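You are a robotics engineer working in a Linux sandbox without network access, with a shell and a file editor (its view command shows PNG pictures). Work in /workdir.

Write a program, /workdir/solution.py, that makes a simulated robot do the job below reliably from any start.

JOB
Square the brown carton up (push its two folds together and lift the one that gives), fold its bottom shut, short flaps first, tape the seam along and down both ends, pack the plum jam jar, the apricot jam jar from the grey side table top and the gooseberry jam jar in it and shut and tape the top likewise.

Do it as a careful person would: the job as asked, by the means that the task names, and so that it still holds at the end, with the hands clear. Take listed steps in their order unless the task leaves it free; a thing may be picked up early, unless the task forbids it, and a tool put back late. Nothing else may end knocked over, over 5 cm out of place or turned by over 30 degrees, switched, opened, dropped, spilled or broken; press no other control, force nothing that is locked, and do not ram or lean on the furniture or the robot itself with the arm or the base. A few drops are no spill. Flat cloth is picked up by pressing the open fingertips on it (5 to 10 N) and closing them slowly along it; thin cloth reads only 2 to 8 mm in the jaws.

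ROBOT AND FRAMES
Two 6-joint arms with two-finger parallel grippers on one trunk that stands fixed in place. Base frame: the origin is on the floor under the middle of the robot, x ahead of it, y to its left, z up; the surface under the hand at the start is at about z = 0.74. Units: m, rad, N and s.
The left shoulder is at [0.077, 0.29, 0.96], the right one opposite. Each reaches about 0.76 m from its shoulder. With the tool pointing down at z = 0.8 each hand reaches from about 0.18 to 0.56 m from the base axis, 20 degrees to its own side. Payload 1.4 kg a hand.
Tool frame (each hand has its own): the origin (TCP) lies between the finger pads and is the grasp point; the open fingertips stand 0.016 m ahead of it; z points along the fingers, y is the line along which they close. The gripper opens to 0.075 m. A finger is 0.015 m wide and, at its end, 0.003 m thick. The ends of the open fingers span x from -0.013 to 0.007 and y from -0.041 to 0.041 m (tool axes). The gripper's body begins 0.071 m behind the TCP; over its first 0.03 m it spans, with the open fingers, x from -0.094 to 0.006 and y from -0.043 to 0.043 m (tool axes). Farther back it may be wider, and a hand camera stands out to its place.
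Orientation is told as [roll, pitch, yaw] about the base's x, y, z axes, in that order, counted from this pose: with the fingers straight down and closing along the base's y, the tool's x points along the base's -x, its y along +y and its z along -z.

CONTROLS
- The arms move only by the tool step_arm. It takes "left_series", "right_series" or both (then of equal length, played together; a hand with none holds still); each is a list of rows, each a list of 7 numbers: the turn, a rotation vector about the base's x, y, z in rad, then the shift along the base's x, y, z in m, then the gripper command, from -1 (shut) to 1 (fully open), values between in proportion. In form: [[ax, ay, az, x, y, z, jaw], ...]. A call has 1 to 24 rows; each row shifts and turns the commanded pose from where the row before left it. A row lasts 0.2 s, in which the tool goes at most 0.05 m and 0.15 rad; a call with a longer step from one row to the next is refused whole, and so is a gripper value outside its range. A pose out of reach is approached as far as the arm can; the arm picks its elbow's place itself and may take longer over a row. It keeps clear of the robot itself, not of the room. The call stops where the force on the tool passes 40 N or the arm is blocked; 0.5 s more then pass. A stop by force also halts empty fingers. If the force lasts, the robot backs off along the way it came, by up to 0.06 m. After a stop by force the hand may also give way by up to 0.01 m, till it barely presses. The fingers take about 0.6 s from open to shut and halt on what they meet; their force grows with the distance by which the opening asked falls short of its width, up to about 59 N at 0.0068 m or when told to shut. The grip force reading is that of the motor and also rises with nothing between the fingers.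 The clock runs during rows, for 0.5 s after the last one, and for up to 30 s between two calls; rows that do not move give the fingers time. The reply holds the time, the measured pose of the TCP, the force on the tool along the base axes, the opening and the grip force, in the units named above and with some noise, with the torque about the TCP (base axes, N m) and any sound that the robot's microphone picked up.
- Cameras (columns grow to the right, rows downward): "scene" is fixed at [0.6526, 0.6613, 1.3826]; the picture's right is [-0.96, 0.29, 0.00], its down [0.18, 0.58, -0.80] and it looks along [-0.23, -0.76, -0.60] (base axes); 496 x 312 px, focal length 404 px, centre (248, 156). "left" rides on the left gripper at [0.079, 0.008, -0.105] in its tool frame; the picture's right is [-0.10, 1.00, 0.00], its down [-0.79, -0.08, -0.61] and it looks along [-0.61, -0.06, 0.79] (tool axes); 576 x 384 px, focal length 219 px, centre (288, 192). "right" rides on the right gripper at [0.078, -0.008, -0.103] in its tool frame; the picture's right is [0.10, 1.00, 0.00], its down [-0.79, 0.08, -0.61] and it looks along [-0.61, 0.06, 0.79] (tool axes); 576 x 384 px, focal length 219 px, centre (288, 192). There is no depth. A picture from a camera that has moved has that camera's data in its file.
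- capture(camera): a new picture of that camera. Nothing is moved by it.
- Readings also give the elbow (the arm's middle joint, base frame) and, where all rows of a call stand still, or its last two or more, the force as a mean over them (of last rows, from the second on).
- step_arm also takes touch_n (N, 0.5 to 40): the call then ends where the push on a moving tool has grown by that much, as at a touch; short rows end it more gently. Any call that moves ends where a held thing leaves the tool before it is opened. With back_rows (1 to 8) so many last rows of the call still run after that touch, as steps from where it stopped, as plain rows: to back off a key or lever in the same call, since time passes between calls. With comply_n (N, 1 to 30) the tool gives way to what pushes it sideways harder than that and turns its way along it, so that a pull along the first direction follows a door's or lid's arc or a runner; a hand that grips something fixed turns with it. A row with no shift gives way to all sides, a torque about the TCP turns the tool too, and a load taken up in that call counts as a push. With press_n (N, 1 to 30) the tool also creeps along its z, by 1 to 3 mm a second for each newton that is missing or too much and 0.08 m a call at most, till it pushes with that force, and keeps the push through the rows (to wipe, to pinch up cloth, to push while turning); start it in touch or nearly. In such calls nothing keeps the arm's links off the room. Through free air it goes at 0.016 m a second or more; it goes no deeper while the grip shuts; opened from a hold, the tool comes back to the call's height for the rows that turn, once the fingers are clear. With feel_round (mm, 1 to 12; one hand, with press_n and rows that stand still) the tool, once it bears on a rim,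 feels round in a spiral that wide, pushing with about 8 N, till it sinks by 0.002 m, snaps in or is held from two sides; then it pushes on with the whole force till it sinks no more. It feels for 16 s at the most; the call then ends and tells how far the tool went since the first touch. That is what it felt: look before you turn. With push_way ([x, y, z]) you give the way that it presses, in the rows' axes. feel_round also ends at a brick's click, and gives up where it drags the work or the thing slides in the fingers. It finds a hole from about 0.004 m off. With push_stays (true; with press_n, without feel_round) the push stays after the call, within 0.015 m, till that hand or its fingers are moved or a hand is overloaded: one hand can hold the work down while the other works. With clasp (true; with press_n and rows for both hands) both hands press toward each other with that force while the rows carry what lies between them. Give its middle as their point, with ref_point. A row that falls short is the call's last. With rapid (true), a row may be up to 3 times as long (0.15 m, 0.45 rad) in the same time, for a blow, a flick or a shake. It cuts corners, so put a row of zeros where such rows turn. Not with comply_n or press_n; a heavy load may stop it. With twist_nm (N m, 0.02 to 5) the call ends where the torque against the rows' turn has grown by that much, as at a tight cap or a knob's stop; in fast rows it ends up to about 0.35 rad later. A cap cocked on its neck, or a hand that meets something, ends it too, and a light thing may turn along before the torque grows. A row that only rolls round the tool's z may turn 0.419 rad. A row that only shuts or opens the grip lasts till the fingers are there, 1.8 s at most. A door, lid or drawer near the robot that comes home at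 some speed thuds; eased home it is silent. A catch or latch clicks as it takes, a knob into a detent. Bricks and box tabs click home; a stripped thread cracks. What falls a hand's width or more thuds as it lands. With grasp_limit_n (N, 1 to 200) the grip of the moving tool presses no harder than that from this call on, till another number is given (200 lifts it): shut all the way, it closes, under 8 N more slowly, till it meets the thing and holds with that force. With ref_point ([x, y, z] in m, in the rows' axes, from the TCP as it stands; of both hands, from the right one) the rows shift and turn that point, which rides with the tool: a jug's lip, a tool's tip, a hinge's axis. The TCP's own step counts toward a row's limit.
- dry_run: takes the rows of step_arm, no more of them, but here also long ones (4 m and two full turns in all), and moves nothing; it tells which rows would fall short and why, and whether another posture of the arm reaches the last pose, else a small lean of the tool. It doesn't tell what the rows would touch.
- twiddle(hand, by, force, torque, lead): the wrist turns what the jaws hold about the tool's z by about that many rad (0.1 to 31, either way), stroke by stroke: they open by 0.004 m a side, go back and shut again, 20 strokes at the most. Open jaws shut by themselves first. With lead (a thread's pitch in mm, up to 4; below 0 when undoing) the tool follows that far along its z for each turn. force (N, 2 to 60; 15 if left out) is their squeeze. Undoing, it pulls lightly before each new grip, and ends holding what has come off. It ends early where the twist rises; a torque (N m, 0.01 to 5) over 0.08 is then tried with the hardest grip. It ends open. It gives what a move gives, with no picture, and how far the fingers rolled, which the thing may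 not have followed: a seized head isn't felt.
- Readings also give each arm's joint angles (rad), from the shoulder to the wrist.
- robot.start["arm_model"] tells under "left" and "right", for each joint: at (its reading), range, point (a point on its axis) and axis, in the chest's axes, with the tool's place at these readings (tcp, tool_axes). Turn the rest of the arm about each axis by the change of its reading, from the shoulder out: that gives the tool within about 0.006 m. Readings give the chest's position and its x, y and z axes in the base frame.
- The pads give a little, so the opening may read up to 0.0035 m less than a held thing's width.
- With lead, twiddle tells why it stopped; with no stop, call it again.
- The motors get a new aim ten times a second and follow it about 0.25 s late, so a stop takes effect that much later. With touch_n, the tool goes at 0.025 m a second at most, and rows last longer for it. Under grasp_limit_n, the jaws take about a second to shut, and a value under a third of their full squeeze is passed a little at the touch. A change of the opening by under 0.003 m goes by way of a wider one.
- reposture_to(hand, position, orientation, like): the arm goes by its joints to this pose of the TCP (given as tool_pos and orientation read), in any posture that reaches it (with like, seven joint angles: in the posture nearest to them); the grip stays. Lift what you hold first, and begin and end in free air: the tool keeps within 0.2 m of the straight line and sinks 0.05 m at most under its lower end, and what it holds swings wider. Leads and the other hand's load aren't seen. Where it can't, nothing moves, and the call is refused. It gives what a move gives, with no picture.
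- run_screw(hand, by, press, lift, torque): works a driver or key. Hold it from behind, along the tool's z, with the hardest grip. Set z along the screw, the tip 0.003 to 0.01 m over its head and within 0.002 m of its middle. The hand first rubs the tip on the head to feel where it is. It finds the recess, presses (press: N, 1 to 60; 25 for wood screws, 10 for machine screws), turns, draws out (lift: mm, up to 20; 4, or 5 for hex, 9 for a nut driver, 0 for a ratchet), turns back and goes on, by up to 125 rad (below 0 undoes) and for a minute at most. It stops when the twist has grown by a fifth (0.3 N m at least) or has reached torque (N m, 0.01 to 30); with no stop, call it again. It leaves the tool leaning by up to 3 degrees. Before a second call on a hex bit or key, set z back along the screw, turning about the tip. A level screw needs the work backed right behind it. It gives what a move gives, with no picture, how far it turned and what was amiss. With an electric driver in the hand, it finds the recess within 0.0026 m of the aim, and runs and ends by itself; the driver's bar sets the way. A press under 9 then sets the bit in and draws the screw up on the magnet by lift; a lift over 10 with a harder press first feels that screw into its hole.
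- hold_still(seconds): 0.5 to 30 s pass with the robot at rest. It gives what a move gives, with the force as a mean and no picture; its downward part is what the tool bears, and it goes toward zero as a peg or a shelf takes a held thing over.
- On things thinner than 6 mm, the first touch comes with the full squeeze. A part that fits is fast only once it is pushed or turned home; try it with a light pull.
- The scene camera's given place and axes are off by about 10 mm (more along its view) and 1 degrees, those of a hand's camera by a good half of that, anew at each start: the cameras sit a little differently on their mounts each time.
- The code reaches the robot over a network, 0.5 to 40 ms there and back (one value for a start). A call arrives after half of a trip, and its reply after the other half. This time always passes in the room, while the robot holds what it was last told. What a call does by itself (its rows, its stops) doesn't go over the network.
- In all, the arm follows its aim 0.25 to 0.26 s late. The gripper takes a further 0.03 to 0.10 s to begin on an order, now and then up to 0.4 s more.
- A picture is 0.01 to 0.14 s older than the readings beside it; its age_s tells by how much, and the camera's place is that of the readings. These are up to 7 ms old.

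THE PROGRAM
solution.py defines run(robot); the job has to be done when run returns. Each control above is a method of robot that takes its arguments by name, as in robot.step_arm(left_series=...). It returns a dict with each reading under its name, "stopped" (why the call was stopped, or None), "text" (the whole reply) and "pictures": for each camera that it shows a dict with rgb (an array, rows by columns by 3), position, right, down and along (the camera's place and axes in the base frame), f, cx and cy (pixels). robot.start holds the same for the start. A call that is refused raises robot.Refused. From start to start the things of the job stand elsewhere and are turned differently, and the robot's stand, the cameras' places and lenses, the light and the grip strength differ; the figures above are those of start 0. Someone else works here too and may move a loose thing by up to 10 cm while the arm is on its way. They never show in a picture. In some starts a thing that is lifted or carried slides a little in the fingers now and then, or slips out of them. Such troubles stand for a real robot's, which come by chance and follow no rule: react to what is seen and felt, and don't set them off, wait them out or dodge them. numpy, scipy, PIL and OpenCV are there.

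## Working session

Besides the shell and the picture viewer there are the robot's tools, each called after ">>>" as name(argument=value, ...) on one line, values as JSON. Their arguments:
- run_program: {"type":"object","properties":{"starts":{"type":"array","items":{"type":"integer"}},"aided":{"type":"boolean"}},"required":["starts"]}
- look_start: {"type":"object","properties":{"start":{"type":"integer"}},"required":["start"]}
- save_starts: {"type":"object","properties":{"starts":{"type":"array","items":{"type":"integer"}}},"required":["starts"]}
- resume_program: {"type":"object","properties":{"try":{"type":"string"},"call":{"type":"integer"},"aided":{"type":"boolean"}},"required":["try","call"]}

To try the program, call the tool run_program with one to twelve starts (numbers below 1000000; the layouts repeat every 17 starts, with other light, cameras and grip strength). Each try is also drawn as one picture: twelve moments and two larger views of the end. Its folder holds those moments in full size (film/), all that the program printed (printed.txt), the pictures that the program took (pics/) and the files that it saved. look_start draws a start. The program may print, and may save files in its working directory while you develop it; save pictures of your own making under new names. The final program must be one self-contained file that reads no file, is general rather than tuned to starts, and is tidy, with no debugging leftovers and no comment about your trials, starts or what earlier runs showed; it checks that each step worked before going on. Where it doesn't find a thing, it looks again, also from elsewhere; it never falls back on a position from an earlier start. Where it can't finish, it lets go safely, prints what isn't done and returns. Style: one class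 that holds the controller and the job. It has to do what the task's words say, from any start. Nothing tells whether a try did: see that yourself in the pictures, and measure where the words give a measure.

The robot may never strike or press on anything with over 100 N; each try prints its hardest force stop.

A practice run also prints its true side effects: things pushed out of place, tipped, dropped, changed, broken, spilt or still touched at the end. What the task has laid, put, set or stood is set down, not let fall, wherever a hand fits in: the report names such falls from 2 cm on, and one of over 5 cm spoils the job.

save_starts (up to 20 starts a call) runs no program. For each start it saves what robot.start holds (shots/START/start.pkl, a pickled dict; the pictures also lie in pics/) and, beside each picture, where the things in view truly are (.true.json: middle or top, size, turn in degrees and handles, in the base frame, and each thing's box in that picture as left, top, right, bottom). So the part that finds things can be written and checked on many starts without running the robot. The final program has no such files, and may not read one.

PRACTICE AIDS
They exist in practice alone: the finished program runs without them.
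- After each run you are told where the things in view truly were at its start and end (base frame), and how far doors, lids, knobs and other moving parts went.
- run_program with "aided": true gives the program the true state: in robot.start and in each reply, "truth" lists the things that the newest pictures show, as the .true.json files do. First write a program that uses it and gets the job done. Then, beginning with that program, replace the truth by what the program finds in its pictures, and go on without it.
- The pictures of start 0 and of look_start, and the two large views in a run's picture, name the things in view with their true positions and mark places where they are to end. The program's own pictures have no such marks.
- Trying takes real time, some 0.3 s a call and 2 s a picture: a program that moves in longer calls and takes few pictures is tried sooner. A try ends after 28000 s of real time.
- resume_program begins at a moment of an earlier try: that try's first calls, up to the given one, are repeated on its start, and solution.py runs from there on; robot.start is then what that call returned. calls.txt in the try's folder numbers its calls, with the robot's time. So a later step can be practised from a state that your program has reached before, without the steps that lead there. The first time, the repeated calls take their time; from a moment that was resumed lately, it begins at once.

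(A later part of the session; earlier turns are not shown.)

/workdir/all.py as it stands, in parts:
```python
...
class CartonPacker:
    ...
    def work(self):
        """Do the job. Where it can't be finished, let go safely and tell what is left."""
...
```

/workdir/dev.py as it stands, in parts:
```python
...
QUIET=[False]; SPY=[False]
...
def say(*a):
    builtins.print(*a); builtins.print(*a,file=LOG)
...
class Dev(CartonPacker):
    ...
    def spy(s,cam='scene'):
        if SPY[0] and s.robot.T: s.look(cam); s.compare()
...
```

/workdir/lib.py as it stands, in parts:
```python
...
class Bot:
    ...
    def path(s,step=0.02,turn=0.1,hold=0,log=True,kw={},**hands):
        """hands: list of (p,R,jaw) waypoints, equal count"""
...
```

```bash
cd /workdir; cat src/d_carton.py; sed -n 1,70p src/a_geometry.py
```

```text
    # ------------------------------------------------------------ squaring and turning the carton

    def at(self, *local):
        return self.origin + self.axes @ vec(*local)

    def feel(self, hand, p, R, point):
        """Press lightly on what lies at a pose. Returns how much higher it is than thought."""
        self.go(**{hand: [(p + 0.005 * UP, R)]}, step=0.008)
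        self.go(**{hand: [(p - 0.001 * UP, R)]}, step=0.002, pushes={hand: -3 * UP}, rest=1)
        high = -self.lag(hand, point)[2] - 0.001
        self.go(**{hand: [(p + (high + 0.005) * UP, R)]}, step=0.003, pushes={hand: np.zeros(3)}); print('feel',hand,'%.1f'%(high*1000))
        return np.clip(high, -0.006, 0.008)

    def plan_hook(self, angles, other):
        """Poses at which the lower right finger comes to the free fold and has it at each angle, and that fingertip."""
        u, v = self.axes[:, 0], self.axes[:, 1]
        radii = np.interp(angles, np.radians([20, 60]), [0.135, 0.122])
        arc = np.stack([-LONG / 2 - radii * np.cos(angles) - CARD * np.sin(angles), 0 * angles,
                        CARD + radii * np.sin(angles) - CARD * np.cos(angles)], 1)
        arc = np.vstack([arc[0] + (-0.02, 0, 0.035), arc[0] + (-0.02, 0, -0.003), arc])
        azimuth, tilt, roll, across = grid(bearing(u) + np.arange(-0.6, 0.61, 0.1), np.arange(0.3, 1.0, 0.05),
                                           (-np.pi / 2, np.pi / 2), (-0.02, -0.01, 0, 0.01))
        R = leaning(azimuth, tilt, roll)
        tip = TIP - np.sign(R[:, 2, 1, None]) * Y * 0.0315
        offset = across[:, None] * v - 0.01 * np.abs(R[:, :, 0] @ u)[:, None] * u - spin(R, tip)
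        hook = self.origin + arc @ self.axes.T + offset[:, None]
        cost = 0.8 * np.abs(azimuth - bearing(u)) + 2 * np.abs(tilt - 0.4) + 10 * np.abs(across + 0.02)
        i = self.choose('the free fold', 'right', hook, R[:, None], cost, width=0.06, tips=False, ignore=['carton'],
                        enough=0.015, other=other)
        print('hook',azimuth[i]-bearing(u),tilt[i],across[i])
        return hook[i], R[i], tip[i]

    def plan_pin(self):
        """The pose at which the shut left fingertips touch the edge of the upper short flap."""
        v = self.axes[:, 1]
        azimuth, tilt, roll = grid(bearing(v) + np.arange(-0.3, 0.31, 0.05), np.arange(0.55, 1.0, 0.05), (-np.pi / 2, np.pi / 2))
        R = leaning(azimuth, tilt, roll)
        edge = self.at(-0.02, -0.114, 0.008) - (np.abs(v @ R[:, :, :2]) @ (0.01, 0.003))[:, None] * v - R @ TIP
        i = self.choose('the lower flap', 'left', edge[:, None] + np.array([0.03 * UP + 0.012 * v, -0.009 * v, 0.012 * v]), R[:, None],
                        2 * np.abs(azimuth - bearing(v)) + 2 * tilt, tips=False, ignore=['carton', 'arm'], enough=0.003)
        print('pin',azimuth[i]-bearing(v),tilt[i])
        return edge[i], R[i]

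    def pin_lower_layer(self, edge, R):
        """Set the left fingertips on the narrow strip of the lower flap that the upper one leaves bare."""
        v = self.axes[:, 1]
        if self.opening > FLAT:
            self.travel('left', edge - 0.015 * v + 0.02 * UP, R, jaw=-1.0)
            self.go(left=[(edge - 0.008 * v + 0.002 * UP, R), (edge + 0.004 * v + 0.002 * UP, R), (edge + 0.004 * v - 0.004 * UP, R)], step=0.004)
            return
        self.travel('left', edge + 0.014 * v + 0.03 * UP, R, jaw=-1.0)
        self.confirm_carton('left')
        edge = edge + self.feel('left', edge + 0.014 * v + 0.0052 * UP, R, TIP) * UP
        for _ in range(3):
            self.go(left=[(edge - 0.01 * v + 0.011 * UP, R), (edge - 0.01 * v, R)], step=0.005)
            self.settle('left', within=0.0007, tries=3); self.show('left')
            self.go(left=[(edge + 0.004 * v, R)], step=0.002)
            self.settle('left', tries=2); self.show('left')
            self.go(left=[(edge + 0.0055 * v - 0.004 * UP, R)], step=0.0015); self.show('left')
            self.stay(4, pushes={'left': -7 * UP + 0.7 * v}); self.show('left'); self.spy('left')
            sunk = 0.004 + self.lag('left')[2]; print('sunk',sunk)
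            if 0 < sunk < 0.0048:
                return
            self.stay(2, pushes={'left': np.zeros(3)})
            self.shift('left', 0.012 * UP - 0.003 * v, step=0.004)
            edge = edge + 0.004 * v
        raise Slipped('the lower flap could not be held')

    def push_fold(self):
        """Hold the lower layer, lift the free fold and push it toward the other one, so far that it springs back to square."""
        u, v, pin = self.axes[:, 0], self.axes[:, 1], self.plan_pin()
        shares = vec(0, 0, 0.025, 0.05, 0.08, 0.11, 0.15, 0.22, 0.33, 0.44, 0.55, 0.66, 0.78, 0.89, 1)
        angles = self.opening + (np.radians(135) - self.opening) * shares
        hook, R, tip = self.plan_hook(angles, self.posture('left', *pin))
        self.travel('right', hook[0], R, jaw=0.6)
        self.confirm_carton('right')
        if self.opening == FLAT:
            hook = hook + self.feel('right', hook[1], R, tip) * UP
        self.go(right=[(hook[1] + 0.003 * UP, R)], step=0.005)
        self.settle('right', tries=2)
        self.pin_lower_layer(*pin)
        self.stay(4, pushes={'left': -14 * UP + v})
        self.go(right=[(hook[2], R)], step=0.003)
        slid = 0.0
        for p, angle in zip(hook[2:], angles):
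            force = np.interp(angle, np.radians([20, 35, 60, 90]), [5.0, 4.0, 2.5, 1.5])
            self.go(right=[(p + slid * u, R)], step=0.004 + 0.003 * angle, rest=int(angle < 0.4),
                    pushes={'right': force * (u - (angle > 1.5) * UP), 'left': -14 * UP + v - 0.3 * force * u}); self.show('right',pt=tip); self.show('left')
            if angle < 0.4:
                slid -= self.lag('right', tip) @ u; print('slid %.1f'%(slid*1000))
            if slid > 0.025:
                break
        else:
            self.robot.hold_still(seconds=20)
            self.go(right=[(p + slid * u, R) for p in hook[-2:1 + np.searchsorted(angles, 1.4):-1]], step=0.015, pushes={'right': np.zeros(3)})
            self.opening = np.pi / 2
        self.shift('right', -0.04 * u + 0.02 * UP, pushes={'right': np.zeros(3)})
        self.stay(2, pushes={'left': np.zeros(3)})
        self.shift('left', -0.03 * v + 0.02 * UP, step=0.008)

    def square_up(self):
        if self.opening == FLAT:
            self.place_flat(); self.ck('placed')
        if self.opening < np.radians(82):
            self.push_fold()
            self.refind_carton(); self.ck('opened')
        if self.opening < np.radians(82):
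            raise Unfinished('the carton sprang back')
        self.square = True

    def middle(self):
        return self.at(-SHORT / 2 * np.cos(self.opening), 0, CARD + SHORT / 2 * np.sin(self.opening))

    def panel(self, name):
        """Middle of a flap's crease (or of a wall), and the directions along, outward and to its inner face."""
        origin, axes = carton_panels(self.opening, self.flaps)[name][:2]
        return self.at(*origin), self.axes @ axes

    def corners(self):
        return self.origin + np.vstack(carton_pieces(self.opening, self.flaps)) @ self.axes.T

    def flap_grips(self, hand, name):
        """Poses at which the fingers can pinch a flap by its edge, and their costs."""
        crease, axes = self.panel(name)
        along, out, inner = axes.T
        askew, flip, aside = (a[:, None] for a in grid(np.arange(-0.9, 0.91, 0.1), (-1, 1), (-0.03, 0, 0.03)))
        p, R = crease + 0.055 * out + aside * along, frame(np.tan(askew) * along - out, y=flip * inner)
        shape = hand_balls(hand, 0.056)
        free = (self.carton_distance(p[:, None] + shape[:, :3] @ np.swapaxes(R, 1, 2)) - shape[:, 3]).min(1) > 0.003
        return p[free], R[free], (0.5 * np.abs(askew) + 3 * np.abs(aside))[free, 0]

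    def carry_carton(self, end, spot, direction):
        """Take the carton by a flap of one end and stand it with that end up, at a spot, its long side in a direction."""
        middle, corners = self.middle(), self.corners()
        out = self.axes[:, 1] * (1 if end == 'top' else -1)
        rise = np.arccos(np.clip(out[2], -1, 1)) * unit(np.cross(out, UP))
        risen = vec(0, 0.25, 0.5, 0.75, 1, 1, 1)[:, None]
        lift = vec(0, 0.012, 0.025, 0.03, 0.03, 0.02, 0) * (0 if self.packed else 1 if out[2] < 0.7 else 0.5)
        nearest = (direction - bearing(turn(rise) @ self.axes[:, 0]) + np.pi / 2) % np.pi - np.pi / 2
        holds = [(wall, 0.0) for wall in WALLS]
        if abs(out[2]) < 0.5:
            holds += product([max(WALLS, key=lambda wall: self.panel(wall)[0][2])], (0.15, 0.3, 0.45, 0.6))
        plans = []
        for yaw, moved in product((nearest, nearest - np.sign(nearest) * np.pi), (vec(0, 0, 0, 0.2, 0.6, 1, 1), vec(0, 0.1, 0.4, 0.7, 0.9, 1, 1))):
            M = turn(moved[:, None] * yaw * UP) @ turn(risen * rise)
            swung = (corners - middle) @ np.swapaxes(M, 1, 2)
            centres = middle + moved[:, None] * (vec(*spot[:2], 0) - middle)
            centres[:, 2] = TABLE + lift - swung[..., 2].min(1)
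            squeeze = min([0.015] + [distance(centres[1:, None] + swung[1:]).min() for distance in self.obstacles.values()])
            for hand, (wall, ahead) in product(HANDS, holds):
                p, R, cost = self.flap_grips(hand, (wall, end))
                places, turns = centres + spin(M, p[:, None] - middle), M @ R[:, None]
                ends = places[:, [0, -1]] - 0.042 * turns[:, [0, -1]][..., 2]
                backed = eased(hand, ends, turns[:, [0, -1]])
                backed[:, 0], turns[:, 0] = (turn(ahead * unit(rise)) @ a[:, 0] for a in (backed, turns))
                places = np.concatenate([ends[:, :1], places, ends[:, 1:]], 1)
                turns = np.concatenate([backed[:, :1], turns, backed[:, 1:]], 1)
                score, i = self.best(hand, places, turns, cost + 0.2 * abs(yaw) + 0.4 * (wall in WALLS[1::2])
                                     + 2 * ahead - 30 * squeeze, 0.05, ignore=['carton', 'arm'])
                if i is not None:
                    plans.append((score, hand, list(zip(places[i], turns[i])), M[-1], centres[-1]))
        if not plans:
            raise Unfinished('no flap to carry the carton by is in reach')
        score, hand, path, M, centre = max(plans, key=lambda plan: plan[0]); print('carry',hand,'%.2f'%score)
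        self.park(OTHER[hand])
        self.travel(hand, *path[0], jaw=0.5)
        self.confirm_carton(hand)
        self.go(**{hand: path[1:2]}, step=0.01)
        self.stay(6, jaws={hand: -1.0}); self.show(hand)
        if self.width(hand) < 0.0005:
            raise Slipped('the fingers missed the flap')
        self.take_up(hand, 'carton', 0.0, TIP, TIP, [])
        self.go(**{hand: path[2:-2]}, step=0.012, swing=0.06)
        self.go(**{hand: path[-2:-1]}, step=0.005)
        self.release(hand, 0.056)
        self.origin, self.axes = centre + M @ (self.origin - middle), M @ self.axes
        self.go(**{hand: path[-1:]}, step=0.01)

    def turn_over(self):
        """Lift the carton between two fingertips on its long sides, below and beside its centre of gravity,
        so that it swings most of the way round, and roll it down onto its bottom."""
        top, way = self.seam()
        across, spot = np.cross(way, UP), vec(*top[:2], TABLE)
        stages = np.array([(0.04, 0.046, 0.018, 0), (0.04, 0.046, 0, 0), (0.065, 0.217, 0, 0.5), (0.065, 0.186, 0, 0.5),
                           (0.015, 0.181, 0, 0.75), (-0.04, 0.155, 0, 1), (-0.045, 0.122, 0, 1), (-0.045, 0.122, 0.022, 1)])
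        pivots = spot + stages[:, :1] * way + stages[:, 1:2] * UP
        paths, other, toward = {}, None, {'left': -across, 'right': across}
        for hand in HANDS:
            R = leaning(*grid(np.arange(-np.pi, np.pi, 0.15), np.arange(0.5, 1.5, 0.1), np.arange(-np.pi, np.pi, np.pi / 6)))
            shape = hand_balls(hand, 0)
            R = R[(((shape[:, :3] - TIP) @ np.swapaxes(R, 1, 2)) @ toward[hand] + shape[:, 3]).max(1) < -0.004]
            k, rolled = grid(np.arange(len(R)), (0, -0.3, 0.3, -0.6, 0.6))
            R = turn(rolled[:, None, None] * stages[:, 3:] * across) @ R[k, None]
            off = SHORT / 2 + CARD + 0.008 * np.abs(R[..., 0] @ across) + stages[:, 2]
            p = pivots - off[..., None] * toward[hand] - R @ TIP
            cost = np.abs(R[:, 0, :, 2] @ toward[hand] - 0.75) + 2 * np.abs(np.abs(R[:, 0, :, 0] @ across) - 0.3) + np.abs(rolled)
            i = self.choose('a long wall', hand, p, R, cost, ignore=['carton'] + ['arm'] * (other is None), other=other)
            paths[hand], other = list(zip(p[i], R[i])), self.posture(hand, p[i], R[i]); print('tip',hand,rolled[i],f(R[i,0,:,2]@np.column_stack([way,across,UP]),2),f(R[i,0,:,1]@np.column_stack([way,across,UP]),2))
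        for hand in HANDS:
            self.travel(hand, *paths[hand][0], jaw=-1.0)
        self.confirm_carton('right')
        self.tumbled = True
        self.go(**{h: paths[h][1:2] for h in HANDS}, step=0.006)
        self.settle(*HANDS, within=0.003, tries=2)
        self.stay(4, pushes={h: 5.2 * toward[h] for h in HANDS}); self.show(*HANDS)
        self.go(**{h: paths[h][2:3] for h in HANDS}, step=0.008, rest=5); self.show(*HANDS); self.spy('left')
        if sum(-self.lag(h) @ toward[h] for h in HANDS) > 0.026:
            raise Slipped('the carton slipped from between the fingertips')
        self.go(**{h: paths[h][3:-1] for h in HANDS}, step=0.006, rest=1); self.show(*HANDS); self.spy('left')
        self.stay(2, pushes={h: np.zeros(3) for h in HANDS})
        self.go(**{h: paths[h][-1:] for h in HANDS}, step=0.008)
        M = turn(np.pi * across)
        self.origin, self.axes = spot + M @ (self.origin - top), M @ self.axes
import re
from functools import partial
from itertools import product

import cv2
import numpy as np
from scipy.ndimage import map_coordinates
from scipy.optimize import least_squares
from scipy.spatial import ConvexHull
from scipy.spatial.transform import Rotation

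TABLE = 0.74
X, Y, UP = np.eye(3)
HANDS = ('left', 'right')
SIDE = {'left': -1.0, 'right': 1.0}
OTHER = {'left': 'right', 'right': 'left'}


def vec(*values):
    return np.array(values, float)


def unit(v):
    v = np.asarray(v, float)
    return v / (np.linalg.norm(v, axis=-1, keepdims=True) + 1e-12)


def turn(vector):
    return Rotation.from_rotvec(np.reshape(vector, (-1, 3))).as_matrix().reshape(np.shape(vector) + (3,))


def rotvec(R):
    return Rotation.from_matrix(R).as_rotvec()


def heading(angle):
    return vec(np.cos(angle), np.sin(angle), 0)


def bearing(v):
    return np.arctan2(v[..., 1], v[..., 0])


def spin(R, v):
    """Apply one or many rotations to one or many vectors."""
    return np.einsum('...ij,...j->...i', R, v)


def frame(z, x=None, y=None):
    """Axes with the given z and with x or y as near as can be to the given one."""
    z = unit(z)
    if x is None:
        x = np.cross(y, z)
    x = unit(x - z * np.sum(x * z, -1, keepdims=True))
    return np.stack(np.broadcast_arrays(x, np.cross(z, x), z), -1)


def leaning(azimuth, tilt, roll):
    """Tool axes for fingers that lean by tilt from straight down toward azimuth."""
    azimuth, tilt, roll = (a[..., None] for a in np.broadcast_arrays(azimuth, tilt, roll))
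    e = np.cos(azimuth) * X + np.sin(azimuth) * Y
    z, x = e * np.sin(tilt) - UP * np.cos(tilt), -e * np.cos(tilt) - UP * np.sin(tilt)
    return frame(z, x=x * np.cos(roll) + np.cross(z, x) * np.sin(roll))


def grid(*axes):
    return [a.ravel() for a in np.meshgrid(*axes, indexing='ij')]


def disc(middle, radius, count=16):
```

```bash
cd /workdir; cat bak/solution_dev.py; cat dev.py; diff -r bak/src_085 bak/src_087
```

```text
import os; os.environ['OMP_NUM_THREADS']=os.environ['OPENBLAS_NUM_THREADS']='1'
import sys; sys.path.insert(0,'/workdir')
from dev import *
cv2.setNumThreads(1)
def run(robot):
    QUIET[0]=True
    s=Dev(robot)
    try:
        s.work()
    except Exception as e:
        say('CRASH',repr(e),' '.join('%s:%d'%(x.name,x.lineno) for x in traceback.extract_tb(sys.exc_info()[2])[1:]),'call',s.robot.n)
    for c in ('scene',): s.look(c)
    say(' '.join(getattr(s,'cks',[])),'cpu %.0f'%time.process_time())
import traceback,glob,pickle,os,sys,time,json
open('/workdir/all.py','w').write(''.join(open(_f).read() for _f in sorted(glob.glob('/workdir/src/*.py'))))
exec(compile(open('/workdir/all.py').read(),'/workdir/all.py','exec'))
LOG=open('log.txt','w',buffering=1)
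np.set_printoptions(precision=4,suppress=True,linewidth=170)
import builtins
QUIET=[False]; SPY=[False]
def print(*a,file=None,**k):
    builtins.print(*a,file=file or (LOG if QUIET[0] else sys.stdout),**k)
    if QUIET[0] and str(a[0]).startswith(('Done','Stopped','The hands')): builtins.print(str(a[0])[:110])
def say(*a):
    builtins.print(*a); builtins.print(*a,file=LOG)
def f(v,d=0): return '('+','.join('%.*f'%(d,x+0.) for x in np.round(v,d))+')'
class Spy:
    def __init__(s,robot): s._r=robot; s.start=robot.start; s.Refused=robot.Refused; s.n=0; s.last=None; s.T={}; s.seen=[]; s.note(robot.start)
    def note(s,r):
        if r.get('truth'): s.seen=[t['name'].replace('brown carton ','') for t in r['truth']]; s.T.update(zip(s.seen,r['truth']))
    def __getattr__(s,k):
        def call(**kw):
            r=getattr(s._r,k)(**kw); s.n+=1; s.last=k; s.note(r)
            for l in r['text'].split('\n'):
                if 'out of reach' in l or 'sound' in l or 'heard' in l: print('   [%d] %s'%(s.n,l[:200]))
            if r.get('stopped'): print('   [%d] STOP %s'%(s.n,r['stopped'][:160]))
            return r
        return call
class Dev(CartonPacker):
    def __init__(s,robot,run=None,call=None):
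        spy=Spy(robot); t=robot.start['t']
        if t>0:
            for fn in sorted(glob.glob('/workdir/runs/*/ck_*_%.1f.pkl'%t if run is None else '/workdir/runs/%s*/ck_%d_*.pkl'%(run,call)),reverse=True):
                d,n,T,rp=pickle.load(open(fn,'rb'))
                if np.abs(np.array(rp['right_tool_pos']+rp['left_tool_pos'])-(list(robot.start['right_tool_pos'])+list(robot.start['left_tool_pos']))).max()<(0.0015 if run is None else 0.02): break
            else: raise RuntimeError('no checkpoint')
            s.jars={}; s.taped=set(); s.square=False; s.packed=set(); s.idle=set(); s.heard=set(); s.lens={h:dict(name=h,f=219.,centre=vec(288,192)) for h in HANDS}; s.__dict__.update(d); s.robot=spy; spy.n=n; spy.T={**T,**spy.T}; s.reply=robot.start; s.obstacles={}; s.rebuild()
        else: super().__init__(spy)
    first=0; upto=None; tumbled=False
    def steps(s): return super().steps()[s.first:s.upto]
    def send(s,goals):
        try: super().send(goals)
        except Unfinished:
            for h in goals: print('      gaps',h,{n:int(g*1000) for n,g in s.gaps(h,s.joints(h),other=s.joints(OTHER[h])).items() if g<0.05},f(s.joints(h),2))
            raise
    def choose(s,what,hand,p,R,cost,width=0.0,enough=0.02,**o):
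        sc,i=s.best(hand,p,R,cost,width,enough,**o)
        if i is None:
            q=s.posture(hand,p,np.broadcast_to(R,p.shape+(3,))); m=joint_margin(q); ok=np.nonzero(m.min(1)>0.03)[0]
            print('  no choice',hand,'feasible per column',(m>0.03).sum(0),'all',len(ok),'of',len(m))
            if len(ok):
                ok=ok[::len(ok)//300+1]; g=s.gaps(hand,q[ok],width=width,**o); k=np.minimum.reduce(list(g.values())).min(1).argmax()
                print('   best room',{n:f(x[k]*1000) for n,x in g.items() if x[k].min()<0.005})
            else:
                k=m.min(1).argmax(); print('   best',f(m[k],2),f(q[k,m[k].argmin()],2))
            raise Unfinished(what+' is out of reach')
        return i
    def route(s,hand,goal,width,ignore=()):
        r=super().route(hand,goal,width,ignore)
        if r is None:
            for q in (s.aim[hand],goal): print('   no route',hand,f(true_pose(hand,q,s.errors[hand])[0],3),f(q,2),{n:int(g*1000) for n,g in s.gaps(hand,q,width,ignore).items() if g<0.04})
        return r
    def rebuild(s):
        e=s.edge; s.note_leaflet(*s.leaflet); s.note_edge(*e); s.note_gun(*s.gun)
        for n,p in s.jars.items(): s.note_jar(n,p)
        for v in s.held.values():
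            if v: v['obstacle']=s.obstacles.get(v['name']) if v['obstacle'] else None
        s.obstacles={k:v for k,v in s.obstacles.items() if k in getattr(s,'okeys',s.obstacles)}
    def ck(s,name):
        name={'finding':'found','squaring':'squared','standing':'standing','shutting':'taped','looking':'packed'}.get(name.split()[0]) or ('gun' if 'gun' in name else 'flipped' if 'over' in name.split() else name.split()[2] if 'packing' in name else name)
        d={k:v for k,v in s.__dict__.items() if k not in ('robot','reply','obstacles','held')}
        d['held']={h:v and {**v,'obstacle':bool(v['obstacle'])} for h,v in s.held.items()}; d['okeys']=list(s.obstacles)
        if s.robot.last!='step_arm': s.stay(1)
        pickle.dump((d,s.robot.n,s.robot.T,{k:list(s.reply[k]) for k in ('right_tool_pos','left_tool_pos')}),open('ck_%d_%.1f.pkl'%(s.robot.n,s.reply['t']),'wb')); print('CK',name,'call',s.robot.n,'t %.0f cpu %.0f'%(s.reply['t'],time.process_time())); s.cks=getattr(s,'cks',[])+['%s:%d'%(name,s.robot.n)]
    def trouble(s,e):
        t='!%d %s @%s'%(s.robot.n,str(e)[:70],'<'.join(x.name for x in traceback.extract_tb(e.__traceback__)[:0:-1] if x.name not in ('<lambda>','send','play','go','persist'))); print(t); s.cks=getattr(s,'cks',[])+['\n'+t+'\n']
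        if s.robot.T: s.look('scene'); s.state()
    def spot_gun(s,views):
        ok=super().spot_gun(views); o='     gun %s %s'%(ok,f(np.array(s.sure),2))
        if 'red tape gun' in s.robot.seen and s.gun is not None:
            p,A=s.truth_gun(); o+=' err%s %.1f tilt %s'%(f((s.gun[0]-p)*1000),rotvec(s.gun[1]@A.T)[2]*57.3,s.robot.T['red tape gun']['tilt'])
        print('[%d]'%s.robot.n,o); return ok
    def spot_jar(s,name,views):
        s.sure=(0,0); ok=super().spot_jar(name,views); o='     jar %s %s %s'%(name,ok,f(np.array(s.sure),2)); t=s.robot.T.get(name+' jam jar')
        if t and name in s.jars: o+=' err%s tilt %s %s'%(f((s.jars[name]-s.cal(t['centre'])+0.031*UP)*1000),t.get('tilt'),'' if t['name'] in s.robot.seen else 'old')
        print('[%d]'%s.robot.n,o); return ok
    def spot_carton(s,views):
        was=s.middle(); ok=super().spot_carton(views)
        print('[%d]'%s.robot.n,'     carton',ok,'moved',f((s.middle()-was)*1000),'y',f(s.axes[:,1],2),'open %.1f'%np.degrees(s.opening),' '.join('%s%s:%d'%(k[0][0],k[1][0],np.degrees(x)) for k,x in s.flaps.items() if abs(x)>0.03)); s.compare(); return ok
    def compare(s):
        if sum(n.endswith(('flap','wall')) for n in s.robot.seen)<3: return
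        keep=s.origin,s.axes,s.opening,dict(s.flaps); s.truth_carton(); s.origin,s.axes,s.opening,s.flaps=keep
    def calibrate(s,views,**k):
        n=super().calibrate(views,**k)
        if 'inside' in s.robot.T:
            o,a=s.truth_flat(); s.gauge=(s.axes@a.T,s.origin-s.axes@a.T@o); print('gauge',f((s.origin-o)*1000,1),f(rotvec(s.axes@a.T)*1000))
        return n
    def spot_leaflet(s,views):
        ok=super().spot_leaflet(views); t=s.robot.T.get('carton leaflet')
        if t: M=turn(UP*np.radians(t['yaw'])); print('     leaflet err',f((s.leaflet[0]-s.cal(vec(*t['centre'][:2],.74)-0.0965*M[:,1]))@M*1000),'%.1f'%(rotvec(s.leaflet[1]@M.T)[2]*57.3))
        return ok
    def truth_obstacles(s):
        T=s.robot.T
        for n,t in T.items():
            if 'jar' in n and (n in s.robot.seen or n.split()[0] not in s.jars): s.note_jar(n.split()[0],s.cal(t['centre'])-0.031*UP)
        for n,p in s.jars.items(): s.note_jar(n,p)
        if not any(s.held.values()):
            if 'red tape gun' in s.robot.seen or ('red tape gun' in T and getattr(s,'gun',None) is None): s.note_gun(*s.truth_gun())
            elif getattr(s,'gun',None) is not None: s.note_gun(*s.gun)
        if 'carton leaflet' in T:
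            t=T['carton leaflet']; M=s.gauge[0]@turn(UP*np.radians(t['yaw'])); p=s.cal(vec(*t['centre'][:2],.74)); s.note_leaflet(p-0.0965*M[:,1],M)
    def look(s,name):
        v=super().look(name); st=[x.name for x in traceback.extract_stack()[-5:-1]]
        pickle.dump(dict(view={k:x for k,x in v.items() if k not in('warm','grey','hue','strength','evidence')},T=s.robot.T,seen=s.robot.seen,gauge=s.gauge,stack=st,
             state={k:getattr(s,k,None) for k in ('origin','axes','opening','flaps','gun','jars','errors','mount','aim','leaflet','jaw','square')},held={h:x and x['name'] for h,x in s.held.items()}),open('view_%04d.pkl'%s.robot.n,'wb'))
        return v
    def truth_flat(s):
        t=s.robot.T['inside']; u=heading(np.radians(t['yaw']+180)); v=np.cross(u,UP)
        return vec(*t['top'][:2],.74)+0.042*v,np.column_stack([u,v,UP])
    def loc(s,p): return (p-s.origin)@s.axes
    def show(s,*hands,pt=None):
        o='[%d]'%s.robot.n; pt0=pt
        for h in hands:
            pt=s.working_point(h) if pt0 is None else pt0
            p,R=s.pose(h); a,Ra=s.aimed(h)
            o+=' |%s tip%s e%s r%.0f F%s w%.1f'%(h[0],f(s.loc(p+R@pt)*1000,1),f((p+R@pt-a-Ra@pt)@s.axes*1000,1),np.linalg.norm(rotvec(R@Ra.T))*57.3,f(s.exerted(h,pt)@s.axes,1),s.width(h)*1000)
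        print(o)
    def state(s):
        if not s.robot.T or s.origin is None: return
        T=s.robot.T; o=' '.join('%s%s:%d'%(n[0],n.split()[1][0],T[n]['now']) for n in sorted(s.robot.seen) if 'now' in T[n] and abs(T[n]['now'])>1.5 and not n.startswith(('back wall','right wall')))
        t=T.get('brown carton',{}); print('    ',o,'| F',f((s.loc(s.cal(t.get('centre',(0,0,0))))-(0,0,0.002))*1000),t.get('yaw'),t.get('tilt'),'' if 'brown carton' in s.robot.seen else 'old')
    gauge=(np.eye(3),np.zeros(3))
    def cal(s,p): return s.gauge[0]@np.array(p,float)+s.gauge[1]
    def truth_carton(s):
        """Carton pose, opening and flaps from the newest true state."""
        T=s.robot.T; names=[n for n in s.robot.seen if n.endswith(('flap','wall')) or n=='brown carton']
        key=lambda n:'front' if n=='brown carton' else n.split()[0] if n.endswith('wall') else tuple(n.split()[:2])
        for n in names:
            if n.endswith('flap'): s.flaps[key(n)]=np.radians(T[n]['now'])
            if n.endswith('wall'): s.opening=np.radians(180-T[n]['now'] if 'back' in n else T[n]['now'])
        P=carton_panels(s.opening,s.flaps); a=[];b=[]
        for n in names:
            o,A,lo,hi=P[key(n)]; a.append(o+A@(lo+hi)/2); b.append(s.cal(T[n]['centre']))
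        a,b=np.array(a),np.array(b); U,S,V=np.linalg.svd((b-b.mean(0)).T@(a-a.mean(0))); M=U@np.diag([1,1,-np.linalg.det(U@V)])@V
        o=b.mean(0)-M@a.mean(0); print('     truth',len(a),'res %.1f'%(np.abs(a@M.T+o-b).max()*1000),'moved',f((o-s.origin)*1000),f(rotvec(M@s.axes.T)*57.3,1),'open %.1f'%np.degrees(s.opening),' '.join('%s%s:%d'%(k[0][0],k[1][0],np.degrees(x)) for k,x in s.flaps.items() if abs(x)>0.03))
        s.origin,s.axes=o,M
    def spy(s,cam='scene'):
        if SPY[0] and s.robot.T: s.look(cam); s.compare()
    def probe(s,names):
        if not SPY[0]: return
        s.robot.capture(camera='scene'); s.robot.capture(camera='left') if SPY[0]>1 else 0
        keep=s.origin,s.axes,s.opening,dict(s.flaps); T=s.robot.T; o=''
        import io,contextlib
        s.truth_carton()
        for h,n in names.items():
            p,R=s.pose(h); c,A=s.panel(n); w=s.width(h); t=[(p+R@(TIP+k*Y*w/2)-c)@A for k in (-1,1)]; t.sort(key=lambda x:x[2])
            o+='  %s flap %.0f outer%s inner%s w%.0f give%s'%(h[0],np.degrees(s.flaps.get(n,0)),f(t[0]*1000),f(t[1]*1000),w*1000,f(s.give(h)*1000))
        print('      ',o); s.origin,s.axes,s.opening,s.flaps=keep
    def truth_gun(s):
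        t=s.robot.T['red tape gun']; g=getattr(s,'gauge',(np.eye(3),0)); return g[0]@vec(*t['centre'])+g[1],g[0]@turn(UP*np.radians(t['yaw']))
    def gunstate(s):
        t=s.robot.T['red tape gun']; print('     gun',f(np.array(t['centre'])*1000),t['yaw'],t['tilt'],t.get('handles'),'' if 'red tape gun' in s.robot.seen else 'old')
    def give(s,h):
        return (solve_arm(h,*s.sent[h])-s.joints(h))
    def peek(s,h,target,want,dist=(0.16,0.26)):
        P,R,q=s.viewpoints(h,target,dist,count=30000,steep=-0.1)
        d=unit(P+R@s.mount[h][0]-target); i=(d@unit(want)).argmax(); print('peek from',f(d[i],2))
        s.travel(h,P[i],R[i]); return s.look(h)
class Taper:
    def __init__(t,s,*a): t.s=s; t.top,t.way=a or s.seam(); t.B=np.column_stack([t.way,np.cross(UP,t.way),UP]); t.a=1.68
    def rep(t,tag):
        s=t.s; p,R=s.pose('right'); q=p+R@s.held['right']['point']-t.top; F=s.exerted('right'); pl,Rl=s.pose('left'); X=R@GUN_IN_TOOL[:,0]@t.B
        print('[%d]'%s.robot.n,tag,'roller',f(q@t.B*1000,1),'a %.0f'%np.degrees(np.arctan2(-X[2],-X[0])),'F',f(F@t.B,1),'left',f((pl+Rl@TIP-t.top)@t.B*1000),f(s.exerted('left')@t.B,1))
    def to(t,x,z,F=None,step=0.005,a=None,rest=0):
        s=t.s; t.a=t.a if a is None else np.radians(a)
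        s.go(right=[s.gun_pose(t.top+x*t.way+z*UP,t.way,t.a)],step=step,swing=0.05,pushes=None if F is None else {'right':F[0]*t.way+F[1]*UP},rest=rest); t.rep('%d %d'%(x*1000,z*1000))
diff -r bak/src_085/c_motion.py bak/src_087/c_motion.py
33c33,34
<         self.origin, self.axes, self.opening, self.flaps, self.square = None, None, FLAT, {}, False
---
>         self.origin, self.axes, self.opening, self.flaps = None, None, FLAT, {}
>         self.square = self.tumbled = False
112c113
<             rows, steps = {h: [] for h in HANDS}, 0
---
>             rows, asked, steps = {h: [] for h in HANDS}, [], 0
118a120
>                 asked.append(dict(self.sent))
122c124,130
<             why = self.reply['stopped'] or ('out of reach' if 'out of reach' in self.reply['text'] else None)
---
>             why, short = self.reply['stopped'], dict(re.findall(r'(\w+) hand out of reach\D*(\d+)', self.reply['text']))
>             if short and not why:
>                 self.sent = asked[min(map(int, short.values())) - 1]
>                 self.sent.update({h: self.command(h, self.joints(h), self.push[h]) for h in short})
>                 if max(np.linalg.norm(goals[h][-1][0] - self.sent[h][0]) for h in HANDS) < 0.012:
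>                     return
>                 raise Unfinished(f'the {" and ".join(short)} hand fell short of its aim')
125,126d132
<                 if not self.reply['stopped'] and max(np.linalg.norm(goals[h][-1][0] - self.sent[h][0]) for h in HANDS) < 0.012:
<                     return
237a244,249
> 
>     def trunk_room(self, hand, q, width):
>         """The room between the hand and the trunk, truly or as the robot reckons it from its readings, whichever is less."""
>         shape = hand_balls(hand, width)
>         return np.minimum(*((trunk_distance(p[..., None, :] + shape[:, :3] @ np.swapaxes(R, -1, -2)) - shape[:, 3]).min(-1)
>                             for p, R in (chain(hand, q)[:2], true_pose(hand, q, self.errors[hand]))))
diff -r bak/src_085/ca_sight.py bak/src_087/ca_sight.py
63c63
<         """Search the table for the tape gun, by its red hub and handle. Tells whether it showed."""
---
>         """Search the table for the tape gun, by its red hub and handle, which may lie under the robot's beam. Tells whether it showed."""
73c73,74
<         i = sum(np.maximum(votes(v, 'red', handles), 0) for v in views).argmax()
---
>         reds = np.array([votes(v, 'red', handles) for v in views])
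>         i = np.maximum(reds, 0.2 * reds).sum(0).argmax()
87c88,89
<         return min(sure) > 0.75
---
>         under_beam = trunk_distance(parts(x)[1].mean(0) + 0.07 * UP) < 0
>         return sure[0] > 0.75 and sure[1] > (0.25 if under_beam else 0.75)
186c188
<         """Look for a thing where it should be; failing that, from other places and with the scene camera."""
---
>         """Look for a thing where it should be; failing that, from other places and with the scene camera. Returns the last views."""
194c196
<                 return
---
>                 return views[-2:]
196a199,217
>     def tape_shown(self, views):
>         """How plainly the bottom's tape shows where it should; below zero if bare card shows there."""
>         along, out = self.axes[:, 0], -self.axes[:, 1]
>         face = self.middle() + (DEEP + CARD) / 2 * out
>         strips = [(out, face + np.linspace(-0.08, 0.08, 6)[:, None] * along)]
>         strips += [(end, face + (LONG / 2 + CARD) * end - vec(0.012, 0.024, 0.036)[:, None] * out) for end in (along, -along)]
>         return sum(np.nansum(np.clip(contrast(view, line, np.cross(out, along)) - 0.18, -0.1, 0.1))
>                    for view, (normal, line) in product(views, strips) if unit(view['place'] - line.mean(0)) @ normal > 0.25)
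> 
>     def tell_ends(self, views):
>         """With one end shut, the carton has the same outline either way round. Take the way that the tape bears out."""
>         origin, axes, shown = self.origin, self.axes, self.tape_shown(views)
>         centre, M = self.middle() + FLAP / 2 * axes[:, 1], turn(np.pi * axes[:, 0])
>         self.origin, self.axes = centre + M @ (origin - centre), M @ axes; print('     ends %.2f %.2f'%(shown,self.tape_shown(views)))
>         if self.tape_shown(views) < shown + 0.15:
>             self.origin, self.axes = origin, axes
>         else:
>             self.fit_carton(views)
> 
198c219,221
<         self.seek('the carton', self.spot_carton, lambda: self.corners()[::5], hands)
---
>         views = self.seek('the carton', self.spot_carton, lambda: self.corners()[::5], hands)
>         if self.tumbled and self.taped:
>             self.tell_ends(views)
diff -r bak/src_085/d_carton.py bak/src_087/d_carton.py
202a203
>         self.tumbled = True
diff -r bak/src_085/f_tape.py bak/src_087/f_tape.py
30c30,32
<             i = self.choose('the tape gun', 'right', *self.gun_grips(roll + by - turned @ ROLL, turned), cost, 0.056, ignore=['gun', 'arm'])
---
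>             p, R = self.gun_grips(roll + by - turned @ ROLL, turned)
>             cost += 60 * np.maximum(0.028 - self.trunk_room('right', self.posture('right', p[:, 1], R[:, 0]), 0.056), 0)
>             i = self.choose('the tape gun', 'right', p, R, cost, 0.056, ignore=['gun', 'arm'])
diff -r bak/src_085/k_job.py bak/src_087/k_job.py
39a40
>                 self.tumbled = False
```

```bash
cd /workdir; cat > solution.py <<'EOF'
import os; os.environ['OMP_NUM_THREADS']=os.environ['OPENBLAS_NUM_THREADS']='1'
import sys; sys.path.insert(0,'/workdir')
from dev import *
cv2.setNumThreads(1)
class Halt(BaseException): pass
class D(Dev):
    def fold_long(s,short=None):
        SPY[0]=1
        try:
            s.spy(); super().fold_long(short); say('fold_long ok')
        except Unfinished as e:
            say('fold_long FAILED',e)
        s.spy(); raise Halt()
def run(robot):
    QUIET[0]=True
    s=D(robot)
    try: s.work()
    except Halt: pass
    say(' '.join(getattr(s,'cks',[])),'cpu %.0f'%time.process_time())
    raise RuntimeError('practice ends here')
EOF
cp solution.py bak/solution_long.py
```

```text
(no output)
```

>>> run_program(starts=[64,44], aided=true)

```text
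start 64: the program crashed; ended at 594 s after 362 calls; force stops 0; side effects: jam carton back bottom is still touched; jam carton front bottom is still touched; picture: runs/089_start64/film.png
truly, at the start (base frame, m): plum jam jar middle [0.52, -0.158, 0.771], turned 118.0 degrees; brown carton inside top [0.393, -0.25, 0.813], turned -153.0 degrees; apricot jam jar middle [0.651, -0.068, 0.771], turned 84.0 degrees; gooseberry jam jar middle [0.761, -0.177, 0.771], turned 13.0 degrees; brown carton back bottom flap middle [0.249, -0.275, 0.751], turned to 0.0 degrees (shut 90.0, open 0.0); brown carton back wall middle [0.286, -0.35, 0.751], turned to 178.0 degrees (shut 90.0, open 0.0); brown carton right bottom flap middle [0.224, -0.292, 0.744], turned to -0.0 degrees (shut 90.0, open 0.0); brown carton front bottom flap middle [0.374, -0.212, 0.742], turned to 0.0 degrees (shut 90.0, open 0.0); brown carton left bottom flap middle [0.403, -0.202, 0.748], turned to 0.0 degrees (shut 90.0, open 0.0); brown carton left wall middle [0.439, -0.274, 0.748], turned to 2.0 degrees (shut 90.0, open 0.0); brown carton back top flap middle [0.324, -0.425, 0.751], turned to 0.0 degrees (shut 90.0, open 0.0); brown carton front top flap middle [0.449, -0.362, 0.742], turned to 0.0 degrees (shut 90.0, open 0.0); brown carton left top flap middle [0.474, -0.345, 0.748], turned to 0.0 degrees (shut 90.0, open 0.0); red tape gun middle [0.221, -0.568, 0.769], turned -31.0 degrees
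truly, at the end (base frame, m): brown carton middle [0.512, -0.132, 0.859], turned 131.0 degrees; plum jam jar middle [0.604, 0.029, 0.771], turned 132.0 degrees; brown carton inside top [0.458, -0.179, 0.901], turned 131.0 degrees; apricot jam jar middle [0.677, -0.038, 0.771], turned 97.0 degrees; gooseberry jam jar middle [0.761, -0.177, 0.771], turned 13.0 degrees; brown carton right bottom flap middle [0.411, -0.128, 0.901], turned to 93.3 degrees (shut 90.0, open 0.0); brown carton right wall middle [0.389, -0.1, 0.859], turned to 87.2 degrees (shut 90.0, open 0.0); brown carton back bottom flap middle [0.426, -0.198, 0.907], turned to 90.4 degrees (shut 90.0, open 0.0); brown carton front bottom flap middle [0.485, -0.156, 0.907], turned to 90.4 degrees (shut 90.0, open 0.0); brown carton back wall middle [0.399, -0.221, 0.859], turned to 92.8 degrees (shut 90.0, open 0.0); brown carton left bottom flap middle [0.5, -0.226, 0.901], turned to 92.8 degrees (shut 90.0, open 0.0); brown carton right top flap middle [0.389, -0.1, 0.779], turned to -0.0 degrees (shut 90.0, open 0.0); brown carton front top flap middle [0.512, -0.132, 0.775], turned to -0.8 degrees (shut 90.0, open 0.0); brown carton back top flap middle [0.4, -0.22, 0.775], turned to 2.8 degrees (shut 90.0, open 0.0); carton leaflet middle [0.597, -0.568, 0.873], turned -135.0 degrees
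truly, parts that move: brown carton back bottom flap turns from 90 (shut) to 0 (open) degrees: 0 at the start, -1.5 to 90.4 on the way, 90.4 at the end; brown carton back wall turns from 90 (shut) to 0 (open) degrees: 178 at the start, 45.1 to 178 on the way, 92.8 at the end; brown carton right bottom flap turns from 90 (shut) to 0 (open) degrees: -0 at the start, -0 to 153.4 on the way, 93.3 at the end; brown carton front bottom flap turns from 90 (shut) to 0 (open) degrees: 0 at the start, -0.1 to 90.4 on the way, 90.4 at the end; brown carton left bottom flap turns from 90 (shut) to 0 (open) degrees: 0 at the start, 0 to 153.2 on the way, 92.8 at the end; brown carton left wall turns from 90 (shut) to 0 (open) degrees: 2 at the start, 2 to 134.9 on the way, 87.2 at the end; brown carton back top flap turns from 90 (shut) to 0 (open) degrees: 0 at the start, -0.4 to 5.1 on the way, 2.8 at the end; brown carton front top flap turns from 90 (shut) to 0 (open) degrees: 0 at the start, -3.3 to 1.4 on the way, -0.8 at the end
fold_long ok
found:69 gun:88 placed:140 opened:193 squared:193 standing:215 short:247 
!290 a move was cut short: stopped in row 13 (right hand): the arm was bloc @travel<look_at<seek<refind_gun<ready_gun
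 overfolded:302 cpu 36
Traceback (most recent call last):
  File "solution.py", line 20, in run
    raise RuntimeError('practice ends here')
RuntimeError: practice ends here

start 44: the program crashed; ended at 565 s after 353 calls; force stops 0; side effects: none; picture: runs/089_start44/film.png
truly, at the start (base frame, m): brown carton middle [0.428, -0.301, 0.742], turned -135.0 degrees; plum jam jar middle [0.648, -0.273, 0.771], turned 22.0 degrees; brown carton inside top [0.398, -0.271, 0.813], turned -135.0 degrees; apricot jam jar middle [0.618, -0.1, 0.771], turned 148.0 degrees; gooseberry jam jar middle [0.745, -0.19, 0.771], turned -95.0 degrees; brown carton back bottom flap middle [0.27, -0.34, 0.751], turned to 0.0 degrees (shut 90.0, open 0.0); brown carton front bottom flap middle [0.369, -0.241, 0.742], turned to 0.0 degrees (shut 90.0, open 0.0); brown carton left bottom flap middle [0.393, -0.223, 0.748], turned to 0.0 degrees (shut 90.0, open 0.0); brown carton back wall middle [0.329, -0.399, 0.751], turned to 178.0 degrees (shut 90.0, open 0.0); brown carton right bottom flap middle [0.251, -0.364, 0.744], turned to -0.0 degrees (shut 90.0, open 0.0); brown carton left wall middle [0.449, -0.279, 0.748], turned to 2.0 degrees (shut 90.0, open 0.0); brown carton back top flap middle [0.388, -0.459, 0.751], turned to 0.0 degrees (shut 90.0, open 0.0); brown carton front top flap middle [0.487, -0.36, 0.742], turned to 0.0 degrees (shut 90.0, open 0.0); brown carton left top flap middle [0.506, -0.336, 0.748], turned to 0.0 degrees (shut 90.0, open 0.0); red tape gun middle [0.237, -0.617, 0.769], turned -39.0 degrees; carton leaflet middle [0.597, -0.568, 0.873], turned -135.0 degrees
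truly, at the end (base frame, m): brown carton middle [0.524, -0.132, 0.859], turned 140.0 degrees; plum jam jar middle [0.591, -0.001, 0.771], turned 49.0 degrees; brown carton inside top [0.478, -0.186, 0.901], turned 140.0 degrees; apricot jam jar middle [0.684, -0.085, 0.771], turned 147.0 degrees; gooseberry jam jar middle [0.745, -0.19, 0.771], turned -95.0 degrees; brown carton back bottom flap middle [0.432, -0.234, 0.942], turned to 8.6 degrees (shut 90.0, open 0.0); brown carton right bottom flap middle [0.425, -0.143, 0.903], turned to 89.9 degrees (shut 90.0, open 0.0); brown carton front bottom flap middle [0.515, -0.142, 0.94], turned to 23.2 degrees (shut 90.0, open 0.0); brown carton right wall middle [0.399, -0.119, 0.859], turned to 88.2 degrees (shut 90.0, open 0.0); brown carton back wall middle [0.428, -0.238, 0.859], turned to 91.8 degrees (shut 90.0, open 0.0); brown carton left bottom flap middle [0.527, -0.227, 0.9], turned to 95.6 degrees (shut 90.0, open 0.0); brown carton right top flap middle [0.399, -0.119, 0.779], turned to -0.0 degrees (shut 90.0, open 0.0); brown carton left wall middle [0.554, -0.251, 0.859], turned to 88.2 degrees (shut 90.0, open 0.0); brown carton back top flap middle [0.428, -0.238, 0.775], turned to -0.3 degrees (shut 90.0, open 0.0); brown carton front top flap middle [0.524, -0.132, 0.775], turned to 0.9 degrees (shut 90.0, open 0.0); brown carton left top flap middle [0.554, -0.251, 0.779], turned to 0.0 degrees (shut 90.0, open 0.0)
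truly, parts that move: brown carton back bottom flap turns from 90 (shut) to 0 (open) degrees: 0 at the start, -6.7 to 26.4 on the way, 8.6 at the end; brown carton front bottom flap turns from 90 (shut) to 0 (open) degrees: 0 at the start, -0.1 to 32.3 on the way, 23.2 at the end; brown carton left bottom flap turns from 90 (shut) to 0 (open) degrees: 0 at the start, 0 to 155.9 on the way, 95.6 at the end; brown carton back wall turns from 90 (shut) to 0 (open) degrees: 178 at the start, 45.9 to 178 on the way, 91.8 at the end; brown carton right bottom flap turns from 90 (shut) to 0 (open) degrees: -0 at the start, -0 to 156.1 on the way, 89.9 at the end; brown carton left wall turns from 90 (shut) to 0 (open) degrees: 2 at the start, 2 to 134.1 on the way, 88.2 at the end; brown carton back top flap turns from 90 (shut) to 0 (open) degrees: 0 at the start, -7.9 to 0.6 on the way, -0.3 at the end; brown carton front top flap turns from 90 (shut) to 0 (open) degrees: 0 at the start, 0 to 4.5 on the way, 0.9 at the end
fold_long FAILED a flap does not give
found:69 gun:88 placed:135 opened:189 squared:189 standing:211 short:241 overfolded:288 cpu 31
Traceback (most recent call last):
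  File "solution.py", line 20, in run
    raise RuntimeError('practice ends here')
RuntimeError: practice ends here
```

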